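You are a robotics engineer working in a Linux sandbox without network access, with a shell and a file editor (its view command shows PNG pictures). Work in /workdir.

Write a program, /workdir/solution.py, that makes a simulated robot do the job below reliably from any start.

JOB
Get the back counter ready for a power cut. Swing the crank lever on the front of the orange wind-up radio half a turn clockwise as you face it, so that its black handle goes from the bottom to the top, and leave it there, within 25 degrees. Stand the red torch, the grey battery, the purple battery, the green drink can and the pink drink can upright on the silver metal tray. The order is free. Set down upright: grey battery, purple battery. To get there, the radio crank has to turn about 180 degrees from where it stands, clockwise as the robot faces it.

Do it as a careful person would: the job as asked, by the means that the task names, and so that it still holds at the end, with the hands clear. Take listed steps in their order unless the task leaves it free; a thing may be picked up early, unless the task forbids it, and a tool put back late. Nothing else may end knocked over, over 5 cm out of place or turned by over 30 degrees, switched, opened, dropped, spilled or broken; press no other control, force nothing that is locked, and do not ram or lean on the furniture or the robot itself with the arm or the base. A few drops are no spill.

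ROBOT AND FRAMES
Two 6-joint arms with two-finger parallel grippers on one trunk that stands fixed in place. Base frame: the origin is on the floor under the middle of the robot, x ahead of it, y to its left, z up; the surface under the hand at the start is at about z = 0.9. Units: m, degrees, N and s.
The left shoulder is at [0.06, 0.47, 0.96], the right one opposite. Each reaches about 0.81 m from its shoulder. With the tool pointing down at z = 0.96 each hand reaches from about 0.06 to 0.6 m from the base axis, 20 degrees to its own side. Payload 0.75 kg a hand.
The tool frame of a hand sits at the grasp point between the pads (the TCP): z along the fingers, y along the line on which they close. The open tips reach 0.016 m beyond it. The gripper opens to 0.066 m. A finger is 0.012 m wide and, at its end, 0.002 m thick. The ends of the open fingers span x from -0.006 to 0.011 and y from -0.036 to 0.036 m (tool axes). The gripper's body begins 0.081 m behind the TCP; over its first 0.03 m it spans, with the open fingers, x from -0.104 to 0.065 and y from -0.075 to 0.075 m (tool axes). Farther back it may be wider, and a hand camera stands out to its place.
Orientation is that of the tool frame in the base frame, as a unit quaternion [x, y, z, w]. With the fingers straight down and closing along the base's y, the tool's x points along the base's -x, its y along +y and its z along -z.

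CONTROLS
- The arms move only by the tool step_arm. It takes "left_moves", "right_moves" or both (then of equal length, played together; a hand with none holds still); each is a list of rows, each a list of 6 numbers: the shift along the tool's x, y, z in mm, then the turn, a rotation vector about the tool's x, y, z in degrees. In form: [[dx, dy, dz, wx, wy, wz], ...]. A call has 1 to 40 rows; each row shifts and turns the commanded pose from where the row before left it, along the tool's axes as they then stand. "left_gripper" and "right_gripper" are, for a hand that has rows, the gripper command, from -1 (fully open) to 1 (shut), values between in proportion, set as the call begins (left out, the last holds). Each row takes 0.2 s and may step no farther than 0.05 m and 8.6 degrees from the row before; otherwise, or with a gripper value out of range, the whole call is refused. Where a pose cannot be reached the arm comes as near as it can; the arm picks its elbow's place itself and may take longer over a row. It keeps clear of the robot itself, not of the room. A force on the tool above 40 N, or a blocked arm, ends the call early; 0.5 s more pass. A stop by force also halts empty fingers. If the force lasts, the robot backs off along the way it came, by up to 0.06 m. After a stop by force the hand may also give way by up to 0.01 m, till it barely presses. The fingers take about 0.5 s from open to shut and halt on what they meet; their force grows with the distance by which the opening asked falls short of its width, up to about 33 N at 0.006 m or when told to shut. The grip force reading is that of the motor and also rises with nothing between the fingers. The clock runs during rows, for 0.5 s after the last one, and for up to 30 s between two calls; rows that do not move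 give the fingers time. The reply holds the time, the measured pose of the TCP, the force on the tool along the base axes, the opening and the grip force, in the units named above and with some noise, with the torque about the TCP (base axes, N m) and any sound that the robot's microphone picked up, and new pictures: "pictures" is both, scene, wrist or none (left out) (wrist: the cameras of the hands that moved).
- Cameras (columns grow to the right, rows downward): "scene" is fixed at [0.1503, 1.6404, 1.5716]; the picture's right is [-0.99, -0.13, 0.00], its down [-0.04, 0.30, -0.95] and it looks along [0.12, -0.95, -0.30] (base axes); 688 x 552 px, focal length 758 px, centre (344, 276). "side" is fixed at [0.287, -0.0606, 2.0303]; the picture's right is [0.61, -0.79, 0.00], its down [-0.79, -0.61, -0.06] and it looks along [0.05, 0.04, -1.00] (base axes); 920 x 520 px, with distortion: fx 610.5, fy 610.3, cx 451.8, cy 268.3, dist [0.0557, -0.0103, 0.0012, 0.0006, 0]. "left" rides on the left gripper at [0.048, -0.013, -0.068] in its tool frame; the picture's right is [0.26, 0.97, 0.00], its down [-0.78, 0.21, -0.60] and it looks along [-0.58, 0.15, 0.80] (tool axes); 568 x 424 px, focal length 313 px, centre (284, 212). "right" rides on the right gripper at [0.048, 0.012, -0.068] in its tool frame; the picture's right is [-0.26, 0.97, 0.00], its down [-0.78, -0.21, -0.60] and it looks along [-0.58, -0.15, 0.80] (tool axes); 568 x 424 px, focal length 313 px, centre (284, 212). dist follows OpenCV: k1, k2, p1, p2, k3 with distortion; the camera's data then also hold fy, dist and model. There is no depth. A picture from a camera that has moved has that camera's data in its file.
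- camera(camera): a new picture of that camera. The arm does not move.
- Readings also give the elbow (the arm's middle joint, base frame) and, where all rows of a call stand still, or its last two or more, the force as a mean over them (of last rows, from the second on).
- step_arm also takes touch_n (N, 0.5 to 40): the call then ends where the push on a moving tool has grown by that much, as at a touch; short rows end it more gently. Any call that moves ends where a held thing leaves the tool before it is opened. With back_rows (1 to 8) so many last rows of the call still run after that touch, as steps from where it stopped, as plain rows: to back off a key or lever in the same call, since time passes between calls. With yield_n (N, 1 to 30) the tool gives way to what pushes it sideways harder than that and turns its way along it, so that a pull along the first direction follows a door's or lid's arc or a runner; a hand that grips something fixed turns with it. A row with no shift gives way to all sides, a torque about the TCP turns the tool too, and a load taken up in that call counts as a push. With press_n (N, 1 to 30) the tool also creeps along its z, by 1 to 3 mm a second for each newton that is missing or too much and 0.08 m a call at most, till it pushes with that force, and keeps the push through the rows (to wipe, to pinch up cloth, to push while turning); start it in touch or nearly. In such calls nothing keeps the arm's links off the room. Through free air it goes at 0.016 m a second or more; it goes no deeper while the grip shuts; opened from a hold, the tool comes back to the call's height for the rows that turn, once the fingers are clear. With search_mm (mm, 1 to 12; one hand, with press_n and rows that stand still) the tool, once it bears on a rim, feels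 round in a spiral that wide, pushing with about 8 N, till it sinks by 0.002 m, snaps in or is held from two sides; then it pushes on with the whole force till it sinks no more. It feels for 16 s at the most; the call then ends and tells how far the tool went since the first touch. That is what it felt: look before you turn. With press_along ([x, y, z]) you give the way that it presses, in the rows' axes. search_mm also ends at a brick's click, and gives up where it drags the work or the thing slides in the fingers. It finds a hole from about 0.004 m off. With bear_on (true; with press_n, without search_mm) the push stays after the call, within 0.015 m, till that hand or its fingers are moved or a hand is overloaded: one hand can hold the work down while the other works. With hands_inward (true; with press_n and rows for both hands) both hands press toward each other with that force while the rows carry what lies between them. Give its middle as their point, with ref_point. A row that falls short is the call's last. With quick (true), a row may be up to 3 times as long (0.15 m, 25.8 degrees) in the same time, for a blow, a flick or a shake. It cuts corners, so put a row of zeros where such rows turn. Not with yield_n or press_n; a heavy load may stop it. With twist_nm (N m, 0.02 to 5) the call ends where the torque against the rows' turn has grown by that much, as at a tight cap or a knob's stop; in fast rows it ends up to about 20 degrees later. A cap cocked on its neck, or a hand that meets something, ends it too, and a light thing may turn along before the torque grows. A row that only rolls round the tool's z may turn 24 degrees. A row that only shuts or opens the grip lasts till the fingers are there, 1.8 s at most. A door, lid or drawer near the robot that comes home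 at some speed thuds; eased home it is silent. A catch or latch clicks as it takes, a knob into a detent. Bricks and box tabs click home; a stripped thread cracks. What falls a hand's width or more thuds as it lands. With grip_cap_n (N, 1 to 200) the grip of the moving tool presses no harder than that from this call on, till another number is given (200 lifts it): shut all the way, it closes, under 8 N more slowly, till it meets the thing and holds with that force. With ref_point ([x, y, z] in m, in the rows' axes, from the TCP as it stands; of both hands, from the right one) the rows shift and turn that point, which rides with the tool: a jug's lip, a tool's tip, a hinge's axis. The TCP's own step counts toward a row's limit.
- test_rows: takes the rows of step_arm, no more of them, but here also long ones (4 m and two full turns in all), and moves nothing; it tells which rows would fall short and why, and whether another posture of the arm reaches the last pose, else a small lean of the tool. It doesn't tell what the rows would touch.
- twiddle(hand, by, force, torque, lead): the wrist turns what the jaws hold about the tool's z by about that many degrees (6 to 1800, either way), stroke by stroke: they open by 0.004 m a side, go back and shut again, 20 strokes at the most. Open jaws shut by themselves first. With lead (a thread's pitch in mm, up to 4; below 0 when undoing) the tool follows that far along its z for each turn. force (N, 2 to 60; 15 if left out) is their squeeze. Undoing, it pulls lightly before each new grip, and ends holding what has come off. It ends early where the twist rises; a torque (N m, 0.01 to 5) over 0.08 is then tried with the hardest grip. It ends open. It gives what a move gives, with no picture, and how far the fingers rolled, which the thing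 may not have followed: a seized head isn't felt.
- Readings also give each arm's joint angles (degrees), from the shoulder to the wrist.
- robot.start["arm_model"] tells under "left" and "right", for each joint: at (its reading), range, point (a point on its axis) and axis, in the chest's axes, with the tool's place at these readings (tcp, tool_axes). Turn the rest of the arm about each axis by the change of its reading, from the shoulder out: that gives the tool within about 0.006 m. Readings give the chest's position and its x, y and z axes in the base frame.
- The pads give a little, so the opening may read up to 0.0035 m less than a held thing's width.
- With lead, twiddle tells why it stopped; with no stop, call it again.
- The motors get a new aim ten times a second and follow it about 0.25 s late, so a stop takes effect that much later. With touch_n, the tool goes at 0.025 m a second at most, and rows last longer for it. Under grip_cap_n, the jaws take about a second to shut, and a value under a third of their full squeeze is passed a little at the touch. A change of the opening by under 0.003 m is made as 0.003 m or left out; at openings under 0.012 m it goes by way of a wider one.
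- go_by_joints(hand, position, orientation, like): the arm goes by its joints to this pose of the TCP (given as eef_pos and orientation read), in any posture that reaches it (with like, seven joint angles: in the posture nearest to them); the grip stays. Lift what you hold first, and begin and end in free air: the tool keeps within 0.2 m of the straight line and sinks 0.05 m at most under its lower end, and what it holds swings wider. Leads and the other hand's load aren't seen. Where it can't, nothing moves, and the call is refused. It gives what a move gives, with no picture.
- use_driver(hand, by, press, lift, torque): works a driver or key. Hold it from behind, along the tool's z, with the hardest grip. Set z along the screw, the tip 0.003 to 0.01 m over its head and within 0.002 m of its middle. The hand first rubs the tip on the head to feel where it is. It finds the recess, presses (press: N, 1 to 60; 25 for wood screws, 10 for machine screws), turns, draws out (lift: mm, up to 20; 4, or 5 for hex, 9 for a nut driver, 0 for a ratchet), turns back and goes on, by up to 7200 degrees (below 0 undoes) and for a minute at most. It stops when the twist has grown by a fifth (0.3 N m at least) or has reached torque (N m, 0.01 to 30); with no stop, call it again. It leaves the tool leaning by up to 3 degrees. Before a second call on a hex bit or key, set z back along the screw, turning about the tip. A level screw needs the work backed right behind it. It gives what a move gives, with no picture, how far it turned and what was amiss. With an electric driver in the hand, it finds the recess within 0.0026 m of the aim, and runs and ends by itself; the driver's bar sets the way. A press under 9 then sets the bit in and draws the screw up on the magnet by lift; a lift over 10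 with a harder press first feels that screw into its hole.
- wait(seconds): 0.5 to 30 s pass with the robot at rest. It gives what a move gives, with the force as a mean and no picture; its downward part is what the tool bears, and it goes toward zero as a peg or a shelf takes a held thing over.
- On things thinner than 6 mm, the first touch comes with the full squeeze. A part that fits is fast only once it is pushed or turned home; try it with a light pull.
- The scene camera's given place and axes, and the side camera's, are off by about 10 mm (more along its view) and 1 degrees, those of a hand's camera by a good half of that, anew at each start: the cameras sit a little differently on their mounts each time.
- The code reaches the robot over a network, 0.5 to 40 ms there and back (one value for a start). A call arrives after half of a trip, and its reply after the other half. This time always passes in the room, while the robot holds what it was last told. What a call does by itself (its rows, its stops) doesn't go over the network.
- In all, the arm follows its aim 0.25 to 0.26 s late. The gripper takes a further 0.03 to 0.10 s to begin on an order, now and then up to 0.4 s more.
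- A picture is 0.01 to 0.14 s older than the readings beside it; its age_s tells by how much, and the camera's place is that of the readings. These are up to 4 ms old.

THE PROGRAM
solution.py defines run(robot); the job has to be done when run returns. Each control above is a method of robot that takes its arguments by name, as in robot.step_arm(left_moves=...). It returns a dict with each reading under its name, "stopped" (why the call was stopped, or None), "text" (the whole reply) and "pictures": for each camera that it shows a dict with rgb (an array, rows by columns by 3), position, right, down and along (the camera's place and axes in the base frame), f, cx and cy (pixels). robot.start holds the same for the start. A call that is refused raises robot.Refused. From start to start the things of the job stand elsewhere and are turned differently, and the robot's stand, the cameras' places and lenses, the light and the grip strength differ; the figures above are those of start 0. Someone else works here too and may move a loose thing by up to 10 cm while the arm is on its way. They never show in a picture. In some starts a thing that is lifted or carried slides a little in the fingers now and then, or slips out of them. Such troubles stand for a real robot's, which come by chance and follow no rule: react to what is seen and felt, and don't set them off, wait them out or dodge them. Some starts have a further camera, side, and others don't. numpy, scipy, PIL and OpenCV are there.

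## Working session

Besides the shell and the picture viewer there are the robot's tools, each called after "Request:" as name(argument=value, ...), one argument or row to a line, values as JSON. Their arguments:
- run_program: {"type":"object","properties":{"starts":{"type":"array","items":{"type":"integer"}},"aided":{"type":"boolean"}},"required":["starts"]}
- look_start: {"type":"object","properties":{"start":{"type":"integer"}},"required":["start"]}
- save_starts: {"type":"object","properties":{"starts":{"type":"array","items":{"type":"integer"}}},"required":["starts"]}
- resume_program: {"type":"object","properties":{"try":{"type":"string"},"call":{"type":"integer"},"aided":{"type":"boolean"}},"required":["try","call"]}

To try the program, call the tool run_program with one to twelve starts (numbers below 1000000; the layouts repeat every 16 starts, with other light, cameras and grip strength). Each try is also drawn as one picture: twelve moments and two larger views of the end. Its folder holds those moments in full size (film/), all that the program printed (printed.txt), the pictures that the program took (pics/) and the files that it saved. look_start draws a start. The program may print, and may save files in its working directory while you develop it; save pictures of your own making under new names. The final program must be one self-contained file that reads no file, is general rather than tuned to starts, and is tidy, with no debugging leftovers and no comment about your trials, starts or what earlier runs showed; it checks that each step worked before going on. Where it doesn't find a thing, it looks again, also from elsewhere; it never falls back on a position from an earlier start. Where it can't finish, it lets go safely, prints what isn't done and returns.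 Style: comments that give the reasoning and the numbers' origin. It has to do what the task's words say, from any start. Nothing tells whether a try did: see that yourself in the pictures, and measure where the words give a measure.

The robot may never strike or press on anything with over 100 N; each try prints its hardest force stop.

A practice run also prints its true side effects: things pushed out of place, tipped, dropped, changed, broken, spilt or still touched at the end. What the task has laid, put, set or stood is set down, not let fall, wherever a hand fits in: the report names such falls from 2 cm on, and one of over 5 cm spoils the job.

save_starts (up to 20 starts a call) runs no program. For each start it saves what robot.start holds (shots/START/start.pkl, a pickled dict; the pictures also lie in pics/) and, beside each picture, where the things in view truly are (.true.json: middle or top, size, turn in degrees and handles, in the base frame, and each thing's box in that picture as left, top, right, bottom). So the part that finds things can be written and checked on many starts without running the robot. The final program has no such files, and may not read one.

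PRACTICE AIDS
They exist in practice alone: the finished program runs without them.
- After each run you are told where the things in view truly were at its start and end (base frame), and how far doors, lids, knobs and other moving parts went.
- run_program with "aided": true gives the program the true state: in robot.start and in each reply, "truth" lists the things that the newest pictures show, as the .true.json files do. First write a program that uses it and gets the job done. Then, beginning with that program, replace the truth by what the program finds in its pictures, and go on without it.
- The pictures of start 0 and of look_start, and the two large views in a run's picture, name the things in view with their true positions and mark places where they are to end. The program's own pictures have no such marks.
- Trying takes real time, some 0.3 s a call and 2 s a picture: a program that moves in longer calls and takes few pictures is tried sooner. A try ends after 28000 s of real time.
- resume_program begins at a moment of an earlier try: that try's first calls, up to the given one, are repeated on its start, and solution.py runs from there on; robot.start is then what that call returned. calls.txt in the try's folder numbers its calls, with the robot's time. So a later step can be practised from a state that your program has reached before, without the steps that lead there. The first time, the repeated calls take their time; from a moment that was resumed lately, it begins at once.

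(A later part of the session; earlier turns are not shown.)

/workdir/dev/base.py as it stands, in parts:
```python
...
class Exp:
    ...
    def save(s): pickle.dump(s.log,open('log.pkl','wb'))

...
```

Request:
run_program(
  starts=[160,161,162,163,164,165,166,167,168,169,170,171],
)

```text
start 160: the program ran to its end; ended at 553 s after 252 calls; force stops 0; side effects: none; picture: runs/037_start160/film.png
truly, at the start (base frame, m): radio crank middle [0.657, 0.09, 0.961], turned to 0.0 degrees (shut 0.0, open 360.0); torch battery middle [0.308, -0.386, 0.93], turned -103.0 degrees; baking tray middle [0.475, 0.037, 0.909], turned 82.0 degrees; torch middle [0.38, -0.243, 0.975], turned 52.0 degrees; torch battery middle [0.503, -0.314, 0.93], turned 45.0 degrees; drink can middle [0.364, 0.408, 0.967], turned 133.0 degrees; drink can middle [0.368, 0.303, 0.967], turned -91.0 degrees; pod key middle [0.566, 0.479, 0.904], turned -90.0 degrees; pod key middle [0.566, 0.422, 0.904], turned -84.0 degrees
truly, at the end (base frame, m): radio crank middle [0.657, 0.088, 1.008], turned to 185.9 degrees (shut 0.0, open 360.0); torch battery middle [0.393, -0.081, 0.934], turned -80.0 degrees; baking tray middle [0.475, 0.037, 0.909], turned 82.0 degrees; torch middle [0.438, 0.005, 0.979], turned 65.0 degrees; torch battery middle [0.493, -0.094, 0.934], turned 97.0 degrees; drink can middle [0.416, 0.138, 0.971], turned 102.0 degrees; drink can middle [0.521, 0.126, 0.971], turned -155.0 degrees
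truly, parts that move: radio crank turns from 0 (shut) to 360 (open) degrees: 0 at the start, 0 to 186 on the way, 185.9 at the end; wind-up radio power switch turns from 0 (shut) to 90 (open) degrees: 0 at the start, 0 to 0 on the way, 0 at the end
The grey battery has slid 4 mm in the fingers.
Done: the crank is at the top and the things are on the tray.

start 161: the program ran to its end; ended at 626 s after 279 calls; force stops 0; side effects: none; picture: runs/037_start161/film.png
truly, at the start (base frame, m): radio crank middle [0.707, -0.16, 0.961], turned to 0.0 degrees (shut 0.0, open 360.0); torch battery middle [0.499, -0.315, 0.93], turned 85.0 degrees; baking tray middle [0.462, -0.105, 0.909], turned 3.0 degrees; torch middle [0.362, -0.361, 0.975], turned 51.0 degrees; torch battery middle [0.56, -0.293, 0.93], turned -6.0 degrees; drink can middle [0.393, 0.206, 0.967], turned -157.0 degrees; drink can middle [0.559, 0.103, 0.967], turned -95.0 degrees; pod key middle [0.616, 0.407, 0.904], turned -90.0 degrees; pod key middle [0.616, 0.35, 0.904], turned -84.0 degrees; pod key middle [0.616, 0.293, 0.904], turned -78.0 degrees; pod key middle [0.615, 0.237, 0.904], turned -72.0 degrees; petty cash box lid middle [0.723, 0.62, 0.976], turned to -0.0 degrees (shut 0.0, open 105.0); petty cash box middle [0.725, 0.62, 0.926], turned -90.0 degrees
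truly, at the end (base frame, m): radio crank middle [0.707, -0.16, 1.009], turned to 180.7 degrees (shut 0.0, open 360.0); torch battery middle [0.374, -0.181, 0.934], turned 100.0 degrees; baking tray middle [0.462, -0.105, 0.909], turned 3.0 degrees; torch middle [0.464, -0.108, 0.979], turned 73.0 degrees; torch battery middle [0.561, -0.174, 0.934], turned 5.0 degrees; drink can middle [0.367, -0.076, 0.971], turned 166.0 degrees; drink can middle [0.552, -0.039, 0.971], turned -90.0 degrees
truly, parts that move: radio crank turns from 0 (shut) to 360 (open) degrees: 0 at the start, 0 to 180.7 on the way, 180.7 at the end; petty cash box lid turns from 0 (shut) to 105 (open) degrees: -0 at the start, -0 to -0 on the way, -0 at the end; wind-up radio power switch turns from 0 (shut) to 90 (open) degrees: 0 at the start, 0 to 0 on the way, 0 at the end; pod key cabinet door turns from 0 (shut) to 105 (open) degrees: 0 at the start, 0 to 0 on the way, 0 at the end
Setback (grey battery): the grey battery doesn't show where it was
Done: the crank is at the top and the things are on the tray.

start 162: the program ran to its end; ended at 559 s after 256 calls; force stops 0; side effects: none; picture: runs/037_start162/film.png
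truly, at the start (base frame, m): radio crank middle [0.707, -0.16, 0.961], turned to 0.0 degrees (shut 0.0, open 360.0); torch battery middle [0.519, -0.614, 0.93], turned -22.0 degrees; baking tray middle [0.408, -0.135, 0.909], turned -87.0 degrees; torch middle [0.41, -0.465, 0.975], turned -179.0 degrees; torch battery middle [0.596, -0.366, 0.93], turned -98.0 degrees; drink can middle [0.389, 0.263, 0.967], turned 38.0 degrees; drink can middle [0.363, 0.148, 0.967], turned 133.0 degrees; pod key middle [0.586, 0.3, 0.904], turned -90.0 degrees; pod key middle [0.586, 0.243, 0.904], turned -84.0 degrees
truly, at the end (base frame, m): radio crank middle [0.707, -0.162, 1.009], turned to 184.1 degrees (shut 0.0, open 360.0); torch battery middle [0.372, -0.259, 0.934], turned 107.0 degrees; baking tray middle [0.408, -0.135, 0.909], turned -87.0 degrees; torch middle [0.467, -0.201, 0.979], turned -146.0 degrees; torch battery middle [0.407, -0.135, 0.934], turned -41.0 degrees; drink can middle [0.365, -0.045, 0.971], turned 40.0 degrees; drink can middle [0.458, -0.048, 0.971], turned 69.0 degrees
truly, parts that move: radio crank turns from 0 (shut) to 360 (open) degrees: 0 at the start, -0.2 to 184.1 on the way, 184.1 at the end; wind-up radio power switch turns from 0 (shut) to 90 (open) degrees: 0 at the start, 0 to 0 on the way, 0 at the end
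Done: the crank is at the top and the things are on the tray.

start 163: the program ran to its end; ended at 539 s after 248 calls; force stops 0; side effects: none; picture: runs/037_start163/film.png
truly, at the start (base frame, m): radio crank middle [0.657, 0.09, 0.961], turned to 0.0 degrees (shut 0.0, open 360.0); torch battery middle [0.412, -0.322, 0.93], turned 139.0 degrees; baking tray middle [0.458, 0.031, 0.909], turned 15.0 degrees; torch middle [0.35, -0.215, 0.975], turned -152.0 degrees; torch battery middle [0.571, -0.219, 0.93], turned -39.0 degrees; drink can middle [0.386, 0.47, 0.967], turned -135.0 degrees; drink can middle [0.451, 0.289, 0.967], turned 16.0 degrees; pod key middle [0.533, 0.38, 0.904], turned -72.0 degrees; wind-up radio power switch middle [0.67, 0.2, 1.035], turned to 0.0 degrees (shut 0.0, open 90.0); pod key middle [0.534, 0.436, 0.904], turned -78.0 degrees
truly, at the end (base frame, m): radio crank middle [0.657, 0.088, 1.008], turned to 185.9 degrees (shut 0.0, open 360.0); torch battery middle [0.39, -0.061, 0.934], turned -130.0 degrees; baking tray middle [0.458, 0.031, 0.909], turned 15.0 degrees; torch middle [0.47, -0.005, 0.979], turned -144.0 degrees; torch battery middle [0.363, 0.033, 0.934], turned -21.0 degrees; drink can middle [0.441, 0.09, 0.971], turned 180.0 degrees; drink can middle [0.542, 0.081, 0.971], turned -12.0 degrees
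truly, parts that move: radio crank turns from 0 (shut) to 360 (open) degrees: 0 at the start, -0.5 to 185.9 on the way, 185.9 at the end; wind-up radio power switch turns from 0 (shut) to 90 (open) degrees: 0 at the start, 0 to 0 on the way, 0 at the end
Done: the crank is at the top and the things are on the tray.

start 164: the program ran to its end; ended at 548 s after 242 calls; force stops 0; side effects: none; picture: runs/037_start164/film.png
truly, at the start (base frame, m): radio crank middle [0.657, 0.14, 0.961], turned to 0.0 degrees (shut 0.0, open 360.0); torch battery middle [0.341, -0.252, 0.93], turned -22.0 degrees; baking tray middle [0.479, 0.142, 0.909], turned 102.0 degrees; torch middle [0.402, -0.143, 0.975], turned 105.0 degrees; torch battery middle [0.511, -0.242, 0.93], turned -160.0 degrees; drink can middle [0.344, 0.523, 0.967], turned -59.0 degrees; drink can middle [0.433, 0.468, 0.967], turned -3.0 degrees; wind-up radio power switch middle [0.67, 0.25, 1.035], turned to 0.0 degrees (shut 0.0, open 90.0); pod key middle [0.599, 0.43, 0.904], turned -72.0 degrees
truly, at the end (base frame, m): radio crank middle [0.657, 0.139, 1.009], turned to 182.9 degrees (shut 0.0, open 360.0); torch battery middle [0.417, 0.093, 0.934], turned 14.0 degrees; baking tray middle [0.479, 0.142, 0.909], turned 102.0 degrees; torch middle [0.527, 0.049, 0.979], turned 79.0 degrees; torch battery middle [0.437, 0.002, 0.934], turned -118.0 degrees; drink can middle [0.506, 0.151, 0.971], turned -104.0 degrees; drink can middle [0.424, 0.228, 0.971], turned -37.0 degrees
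truly, parts that move: radio crank turns from 0 (shut) to 360 (open) degrees: 0 at the start, -0.1 to 182.9 on the way, 182.9 at the end; wind-up radio power switch turns from 0 (shut) to 90 (open) degrees: 0 at the start, 0 to 0 on the way, 0 at the end
Done: the crank is at the top and the things are on the tray.

start 165: the program ran to its end; ended at 544 s after 252 calls; force stops 0; side effects: none; picture: runs/037_start165/film.png
truly, at the start (base frame, m): radio crank middle [0.657, -0.11, 0.961], turned to 0.0 degrees (shut 0.0, open 360.0); torch battery middle [0.504, -0.434, 0.93], turned 68.0 degrees; baking tray middle [0.443, -0.106, 0.909], turned -68.0 degrees; torch middle [0.416, -0.398, 0.975], turned -16.0 degrees; torch battery middle [0.688, -0.394, 0.93], turned -2.0 degrees; drink can middle [0.445, 0.176, 0.967], turned -4.0 degrees; drink can middle [0.482, 0.272, 0.967], turned -169.0 degrees; pod key middle [0.675, 0.35, 0.904], turned -90.0 degrees; petty cash box lid middle [0.673, 0.67, 0.976], turned to -0.0 degrees (shut 0.0, open 105.0); pod key middle [0.675, 0.293, 0.904], turned -84.0 degrees; petty cash box middle [0.675, 0.67, 0.926], turned -90.0 degrees; pod key middle [0.675, 0.236, 0.904], turned -78.0 degrees; wind-up radio power switch middle [0.67, 0.0, 1.035], turned to 0.0 degrees (shut 0.0, open 90.0); pod key middle [0.674, 0.18, 0.904], turned -72.0 degrees
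truly, at the end (base frame, m): radio crank middle [0.657, -0.111, 1.009], turned to 182.7 degrees (shut 0.0, open 360.0); torch battery middle [0.424, -0.254, 0.934], turned 109.0 degrees; baking tray middle [0.443, -0.106, 0.909], turned -68.0 degrees; torch middle [0.504, -0.189, 0.979], turned 20.0 degrees; torch battery middle [0.387, -0.161, 0.934], turned -9.0 degrees; drink can middle [0.469, -0.057, 0.971], turned -52.0 degrees; drink can middle [0.367, 0.001, 0.971], turned 158.0 degrees
truly, parts that move: radio crank turns from 0 (shut) to 360 (open) degrees: 0 at the start, 0 to 182.7 on the way, 182.7 at the end; petty cash box lid turns from 0 (shut) to 105 (open) degrees: -0 at the start, -0 to -0 on the way, -0 at the end; wind-up radio power switch turns from 0 (shut) to 90 (open) degrees: 0 at the start, 0 to 0 on the way, 0 at the end; pod key cabinet door turns from 0 (shut) to 105 (open) degrees: 0 at the start, 0 to 0 on the way, 0 at the end
Done: the crank is at the top and the things are on the tray.

start 166: the program ran to its end; ended at 536 s after 248 calls; force stops 0; side effects: none; picture: runs/037_start166/film.png
truly, at the start (base frame, m): radio crank middle [0.657, 0.09, 0.961], turned to 0.0 degrees (shut 0.0, open 360.0); torch battery middle [0.436, -0.276, 0.93], turned 2.0 degrees; baking tray middle [0.387, 0.072, 0.909], turned -77.0 degrees; torch middle [0.285, -0.231, 0.975], turned 58.0 degrees; torch battery middle [0.562, -0.21, 0.93], turned -134.0 degrees; drink can middle [0.324, 0.351, 0.967], turned -179.0 degrees; drink can middle [0.375, 0.442, 0.967], turned 24.0 degrees; pod key middle [0.535, 0.38, 0.904], turned -72.0 degrees; wind-up radio power switch middle [0.67, 0.2, 1.035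], turned to 0.0 degrees (shut 0.0, open 90.0); pod key middle [0.536, 0.436, 0.904], turned -78.0 degrees
truly, at the end (base frame, m): radio crank middle [0.657, 0.089, 1.009], turned to 182.0 degrees (shut 0.0, open 360.0); torch battery middle [0.323, 0.05, 0.934], turned -3.0 degrees; baking tray middle [0.387, 0.072, 0.909], turned -77.0 degrees; torch middle [0.376, -0.036, 0.979], turned 67.0 degrees; torch battery middle [0.483, -0.046, 0.934], turned -115.0 degrees; drink can middle [0.422, 0.074, 0.971], turned 124.0 degrees; drink can middle [0.341, 0.15, 0.971], turned -21.0 degrees
truly, parts that move: radio crank turns from 0 (shut) to 360 (open) degrees: 0 at the start, 0 to 182 on the way, 182 at the end; wind-up radio power switch turns from 0 (shut) to 90 (open) degrees: 0 at the start, 0 to 0 on the way, 0 at the end
Done: the crank is at the top and the things are on the tray.

start 167: the program ran to its end; ended at 596 s after 269 calls; force stops 0; side effects: none; picture: runs/037_start167/film.png
truly, at the start (base frame, m): radio crank middle [0.707, 0.14, 0.961], turned to 0.0 degrees (shut 0.0, open 360.0); torch battery middle [0.442, -0.279, 0.93], turned 131.0 degrees; baking tray middle [0.554, 0.101, 0.909], turned 91.0 degrees; torch middle [0.354, -0.107, 0.975], turned -111.0 degrees; torch battery middle [0.554, -0.133, 0.93], turned -88.0 degrees; drink can middle [0.572, 0.522, 0.967], turned -87.0 degrees; drink can middle [0.551, 0.427, 0.967], turned -86.0 degrees; wind-up radio power switch middle [0.72, 0.25, 1.035], turned to 0.0 degrees (shut 0.0, open 90.0)
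truly, at the end (base frame, m): radio crank middle [0.707, 0.139, 1.009], turned to 183.6 degrees (shut 0.0, open 360.0); torch battery middle [0.491, 0.003, 0.934], turned 82.0 degrees; baking tray middle [0.554, 0.101, 0.909], turned 91.0 degrees; torch middle [0.522, 0.098, 0.979], turned -70.0 degrees; torch battery middle [0.588, -0.027, 0.934], turned -132.0 degrees; drink can middle [0.487, 0.225, 0.971], turned -124.0 degrees; drink can middle [0.584, 0.191, 0.971], turned -141.0 degrees
truly, parts that move: radio crank turns from 0 (shut) to 360 (open) degrees: 0 at the start, -0.3 to 183.6 on the way, 183.6 at the end; wind-up radio power switch turns from 0 (shut) to 90 (open) degrees: 0 at the start, 0 to 0 on the way, 0 at the end; pod key cabinet door turns from 0 (shut) to 105 (open) degrees: 0 at the start, 0 to 0 on the way, 0 at the end; petty cash box lid turns from 0 (shut) to 105 (open) degrees: -0 at the start, -0 to -0 on the way, -0 at the end
Setback (grey battery): the grey battery doesn't show where it was
Done: the crank is at the top and the things are on the tray.

start 168: the program ran to its end; ended at 658 s after 275 calls; force stops 0; side effects: none; picture: runs/037_start168/film.png
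truly, at the start (base frame, m): radio crank middle [0.707, 0.14, 0.961], turned to 0.0 degrees (shut 0.0, open 360.0); torch battery middle [0.504, -0.3, 0.93], turned 107.0 degrees; baking tray middle [0.484, -0.008, 0.909], turned -5.0 degrees; torch middle [0.334, -0.369, 0.975], turned 44.0 degrees; torch battery middle [0.467, -0.229, 0.93], turned -177.0 degrees; drink can middle [0.331, 0.406, 0.967], turned 176.0 degrees; drink can middle [0.42, 0.23, 0.967], turned 32.0 degrees; pod key middle [0.616, 0.494, 0.904], turned -90.0 degrees; pod key middle [0.616, 0.437, 0.904], turned -84.0 degrees
truly, at the end (base frame, m): radio crank middle [0.707, 0.14, 1.009], turned to 180.5 degrees (shut 0.0, open 360.0); torch battery middle [0.557, -0.03, 0.934], turned -172.0 degrees; baking tray middle [0.484, -0.008, 0.909], turned -5.0 degrees; torch middle [0.463, -0.07, 0.979], turned 68.0 degrees; torch battery middle [0.368, -0.034, 0.934], turned -108.0 degrees; drink can middle [0.366, 0.067, 0.971], turned 137.0 degrees; drink can middle [0.491, 0.033, 0.971], turned 37.0 degrees
truly, parts that move: radio crank turns from 0 (shut) to 360 (open) degrees: 0 at the start, 0 to 180.5 on the way, 180.5 at the end; wind-up radio power switch turns from 0 (shut) to 90 (open) degrees: 0 at the start, 0 to 0 on the way, 0 at the end; pod key cabinet door turns from 0 (shut) to 105 (open) degrees: 0 at the start, 0 to 0 on the way, 0 at the end
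Done: the crank is at the top and the things are on the tray.

start 169: the program ran to its end; ended at 555 s after 247 calls; force stops 0; side effects: none; picture: runs/037_start169/film.png
truly, at the start (base frame, m): radio crank middle [0.657, 0.04, 0.961], turned to 0.0 degrees (shut 0.0, open 360.0); torch battery middle [0.464, -0.27, 0.93], turned -125.0 degrees; baking tray middle [0.453, -0.009, 0.909], turned 162.0 degrees; torch middle [0.442, -0.361, 0.975], turned 6.0 degrees; torch battery middle [0.54, -0.308, 0.93], turned 175.0 degrees; drink can middle [0.35, 0.389, 0.967], turned 136.0 degrees; drink can middle [0.479, 0.392, 0.967], turned 95.0 degrees; wind-up radio power switch middle [0.67, 0.15, 1.035], turned to 0.0 degrees (shut 0.0, open 90.0); pod key middle [0.612, 0.33, 0.904], turned -72.0 degrees
truly, at the end (base frame, m): radio crank middle [0.657, 0.038, 1.009], turned to 184.1 degrees (shut 0.0, open 360.0); torch battery middle [0.54, -0.024, 0.934], turned -62.0 degrees; baking tray middle [0.453, -0.009, 0.909], turned 161.0 degrees; torch middle [0.351, -0.012, 0.979], turned 47.0 degrees; torch battery middle [0.461, -0.076, 0.934], turned -129.0 degrees; drink can middle [0.456, 0.034, 0.971], turned 58.0 degrees; drink can middle [0.375, 0.09, 0.971], turned 40.0 degrees
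truly, parts that move: radio crank turns from 0 (shut) to 360 (open) degrees: 0 at the start, 0 to 184.1 on the way, 184.1 at the end; wind-up radio power switch turns from 0 (shut) to 90 (open) degrees: 0 at the start, 0 to 0 on the way, 0 at the end; pod key cabinet door turns from 0 (shut) to 105 (open) degrees: 0 at the start, 0 to 0 on the way, 0 at the end
Done: the crank is at the top and the things are on the tray.

start 170: the program ran to its end; ended at 560 s after 251 calls; force stops 0; side effects: none; picture: runs/037_start170/film.png
truly, at the start (base frame, m): radio crank middle [0.657, 0.09, 0.961], turned to 0.0 degrees (shut 0.0, open 360.0); torch battery middle [0.333, -0.348, 0.93], turned 74.0 degrees; baking tray middle [0.506, -0.01, 0.909], turned -107.0 degrees; torch middle [0.409, -0.344, 0.975], turned 66.0 degrees; torch battery middle [0.479, -0.378, 0.93], turned -158.0 degrees; drink can middle [0.314, 0.366, 0.967], turned -167.0 degrees; drink can middle [0.452, 0.281, 0.967], turned -90.0 degrees; pod key middle [0.565, 0.284, 0.904], turned -72.0 degrees; pod key middle [0.566, 0.34, 0.904], turned -78.0 degrees; wind-up radio power switch middle [0.67, 0.2, 1.035], turned to 0.0 degrees (shut 0.0, open 90.0); pod key middle [0.566, 0.397, 0.904], turned -84.0 degrees
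truly, at the end (base frame, m): radio crank middle [0.657, 0.088, 1.008], turned to 185.9 degrees (shut 0.0, open 360.0); torch battery middle [0.411, -0.104, 0.934], turned 92.0 degrees; baking tray middle [0.506, -0.01, 0.909], turned -107.0 degrees; torch middle [0.497, -0.038, 0.979], turned 89.0 degrees; torch battery middle [0.5, -0.134, 0.934], turned -47.0 degrees; drink can middle [0.458, 0.071, 0.971], turned -177.0 degrees; drink can middle [0.568, 0.102, 0.971], turned -131.0 degrees
truly, parts that move: radio crank turns from 0 (shut) to 360 (open) degrees: 0 at the start, 0 to 185.9 on the way, 185.9 at the end; wind-up radio power switch turns from 0 (shut) to 90 (open) degrees: 0 at the start, 0 to 0 on the way, 0 at the end
The grey battery has slid 20 mm in the fingers.
The grey battery has slid 4 mm in the fingers.
The green can has slid 5 mm in the fingers.
Done: the crank is at the top and the things are on the tray.

start 171: the program ran to its end; ended at 599 s after 266 calls; force stops 0; side effects: none; picture: runs/037_start171/film.png
truly, at the start (base frame, m): radio crank middle [0.707, -0.06, 0.961], turned to 0.0 degrees (shut 0.0, open 360.0); torch battery middle [0.504, -0.425, 0.93], turned -14.0 degrees; baking tray middle [0.481, -0.014, 0.909], turned 8.0 degrees; torch middle [0.474, -0.337, 0.975], turned -178.0 degrees; torch battery middle [0.547, -0.265, 0.93], turned -126.0 degrees; drink can middle [0.361, 0.348, 0.967], turned 121.0 degrees; drink can middle [0.393, 0.243, 0.967], turned 161.0 degrees; pod key middle [0.615, 0.265, 0.904], turned -72.0 degrees; wind-up radio power switch middle [0.72, 0.05, 1.035], turned to 0.0 degrees (shut 0.0, open 90.0)
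truly, at the end (base frame, m): radio crank middle [0.707, -0.056, 1.008], turned to 169.1 degrees (shut 0.0, open 360.0); torch battery middle [0.484, -0.079, 0.934], turned 81.0 degrees; baking tray middle [0.481, -0.014, 0.909], turned 8.0 degrees; torch middle [0.354, -0.063, 0.979], turned -143.0 degrees; torch battery middle [0.575, -0.061, 0.934], turned -67.0 degrees; drink can middle [0.41, 0.017, 0.971], turned 105.0 degrees; drink can middle [0.536, 0.035, 0.971], turned 77.0 degrees
truly, parts that move: radio crank turns from 0 (shut) to 360 (open) degrees: 0 at the start, -0.1 to 169.3 on the way, 169.1 at the end; wind-up radio power switch turns from 0 (shut) to 90 (open) degrees: 0 at the start, 0 to 0 on the way, 0 at the end
Done: the crank is at the top and the things are on the tray.
```

```bash
cd /workdir && ls runs/037_start160 runs/037_start160/film; ls dev tools; grep -n "tray" src/40_fixtures.py | head -20
```

```text
runs/037_start160:
calls.txt
film
film.png
pics
printed.txt
solution.py

runs/037_start160/film:
00_0s.png
01_51s.png
02_84s.png
03_103s.png
04_128s.png
05_159s.png
06_201s.png
07_251s.png
08_316s.png
09_377s.png
10_469s.png
11_553s.png
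dev:
a.txt
b.txt
b1.py
b2.py
b3.py
b4.py
base.py
bx_a.pkl
bx_b.pkl
chk.py
colours.pkl
data.py
det0.pkl
det1.pkl
e1.py
e10.py
e2.py
e3.py
e4.py
e9.npy
e9.py
f1.py
f2.py
fits.pkl
g1.py
g2.py
g3.py
g4.py
g5.py
h1.py
h2.py
h3.py
hook.py
hv.py
hv_a.pkl
hv_b.pkl
hvs.py
jl.pkl
js.py
js2.py
js3.py
js4.py
js5.py
js6.py
js7.py
k1.py
k2.py
k3.py
l1.py
layouts.pkl
lib.py
ly.py
mem.py
mem0.py
mem2.py
mounts.pkl
mounts3.pkl
p0.py
p1.py
p2.py
p3.py
p4.py
p5.py
p6.py
ph.py
ph_a.pkl
ph_b.pkl
phv.py
pics.py
plans.pkl
q1.py
q2.py
q3.py
q4.py
r2.py
r3.py
r4.py
r5.py
r6.py
radio.pkl
route.py
s1.py
sightA.pkl
sightB.pkl
slides.py
survey.pkl
t1.py
t10.py
t11.py
t2.py
t3.py
t4.py
t5.py
t6.py
t7.py
t8.py
t9.py
t_ik.py
v1.py
v10.py
v2.py
v3.py
v4.py
v5.py
v6.py
v7.py
v8.py
v9.py
vis0.py
viz.py
w1.py

tools:
build.sh
cr.sh
cr2.py
drops.py
ed.py
exp.sh
mont.py
pm.py
show.py
truth.py
truthlog.py
watch.sh
2:# ---------------------------------------------------------------- tray, boxes and radio
4:# Colour, length, width and height of the tray and of the two boxes that a hand could meet.
5:BOXES = {"tray": ("grey", 0.39, 0.27, 0.018), "basket": ("red", 0.345, 0.255, 0.065),
23:        z = TOP + height * np.where(facing, name == "tray", 1.0)
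```

View /workdir/runs/037_start160/film.png

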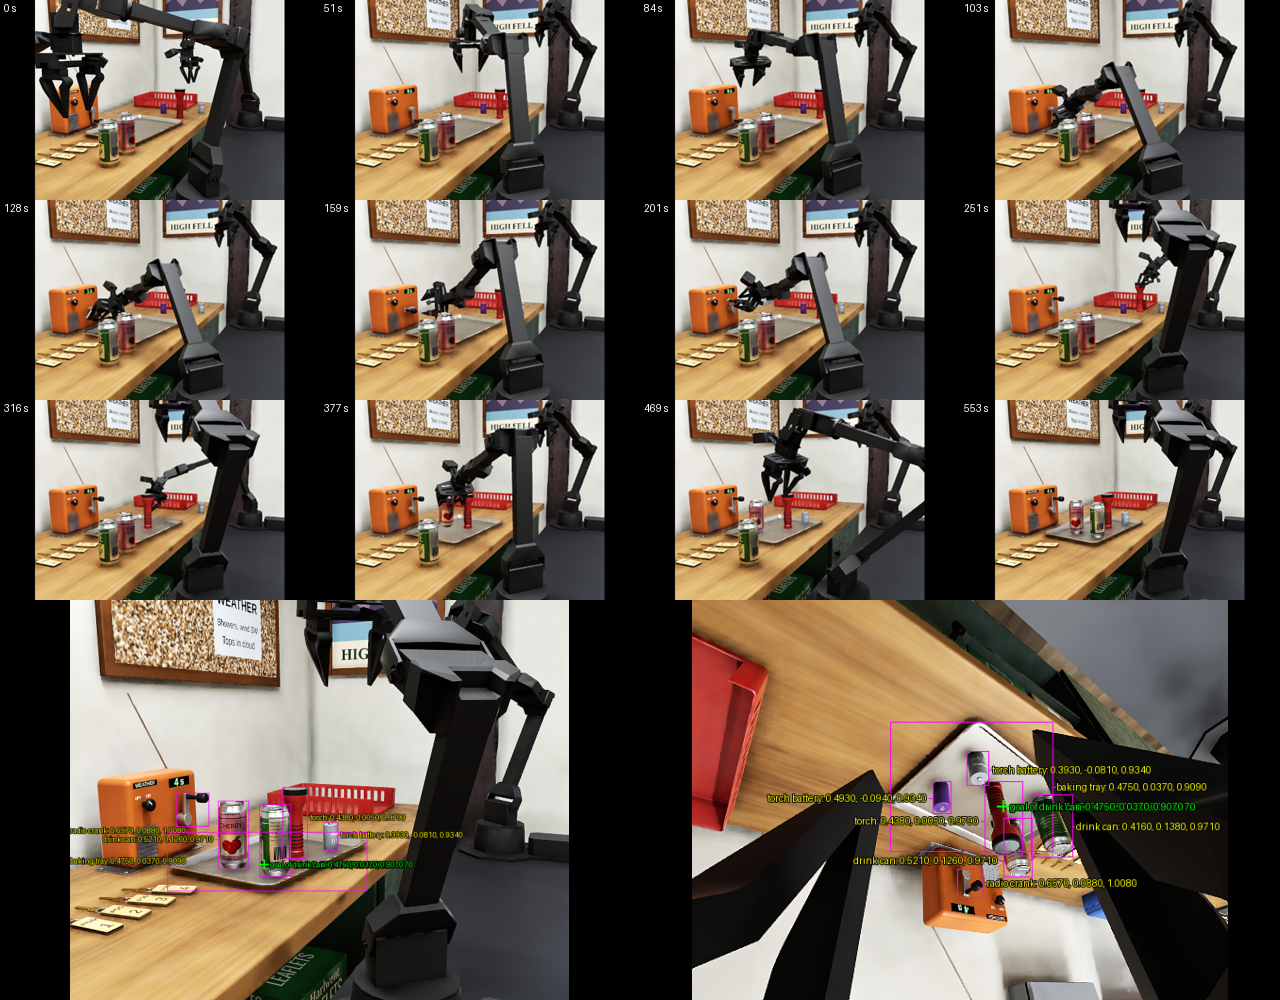

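```bash
cd /workdir && cat > tools/ends.py <<'EOF'
import sys, glob
from PIL import Image, ImageDraw
pre = sys.argv[1]
fs = sorted(glob.glob(f"runs/{pre}_start*/film.png"))
for part in range(0, len(fs), 6):
    sheet = Image.new("RGB", (2 * 1000, 3 * 400))
    for k, f in enumerate(fs[part:part + 6]):
        im = Image.open(f).convert("RGB")
        a = im.crop((70, 600, 530, 1000)); b = im.crop((690, 600, 1230, 1000))
        x, y = (k % 2) * 1000, (k // 2) * 400
        sheet.paste(a, (x, y)); sheet.paste(b, (x + 460, y))
        ImageDraw.Draw(sheet).text((x + 4, y + 4), f.split("/")[1], fill=(255, 0, 0))
    sheet.save(f"view/e{part // 6}.png")
EOF
python tools/ends.py 037
```

```text
(no output)
```

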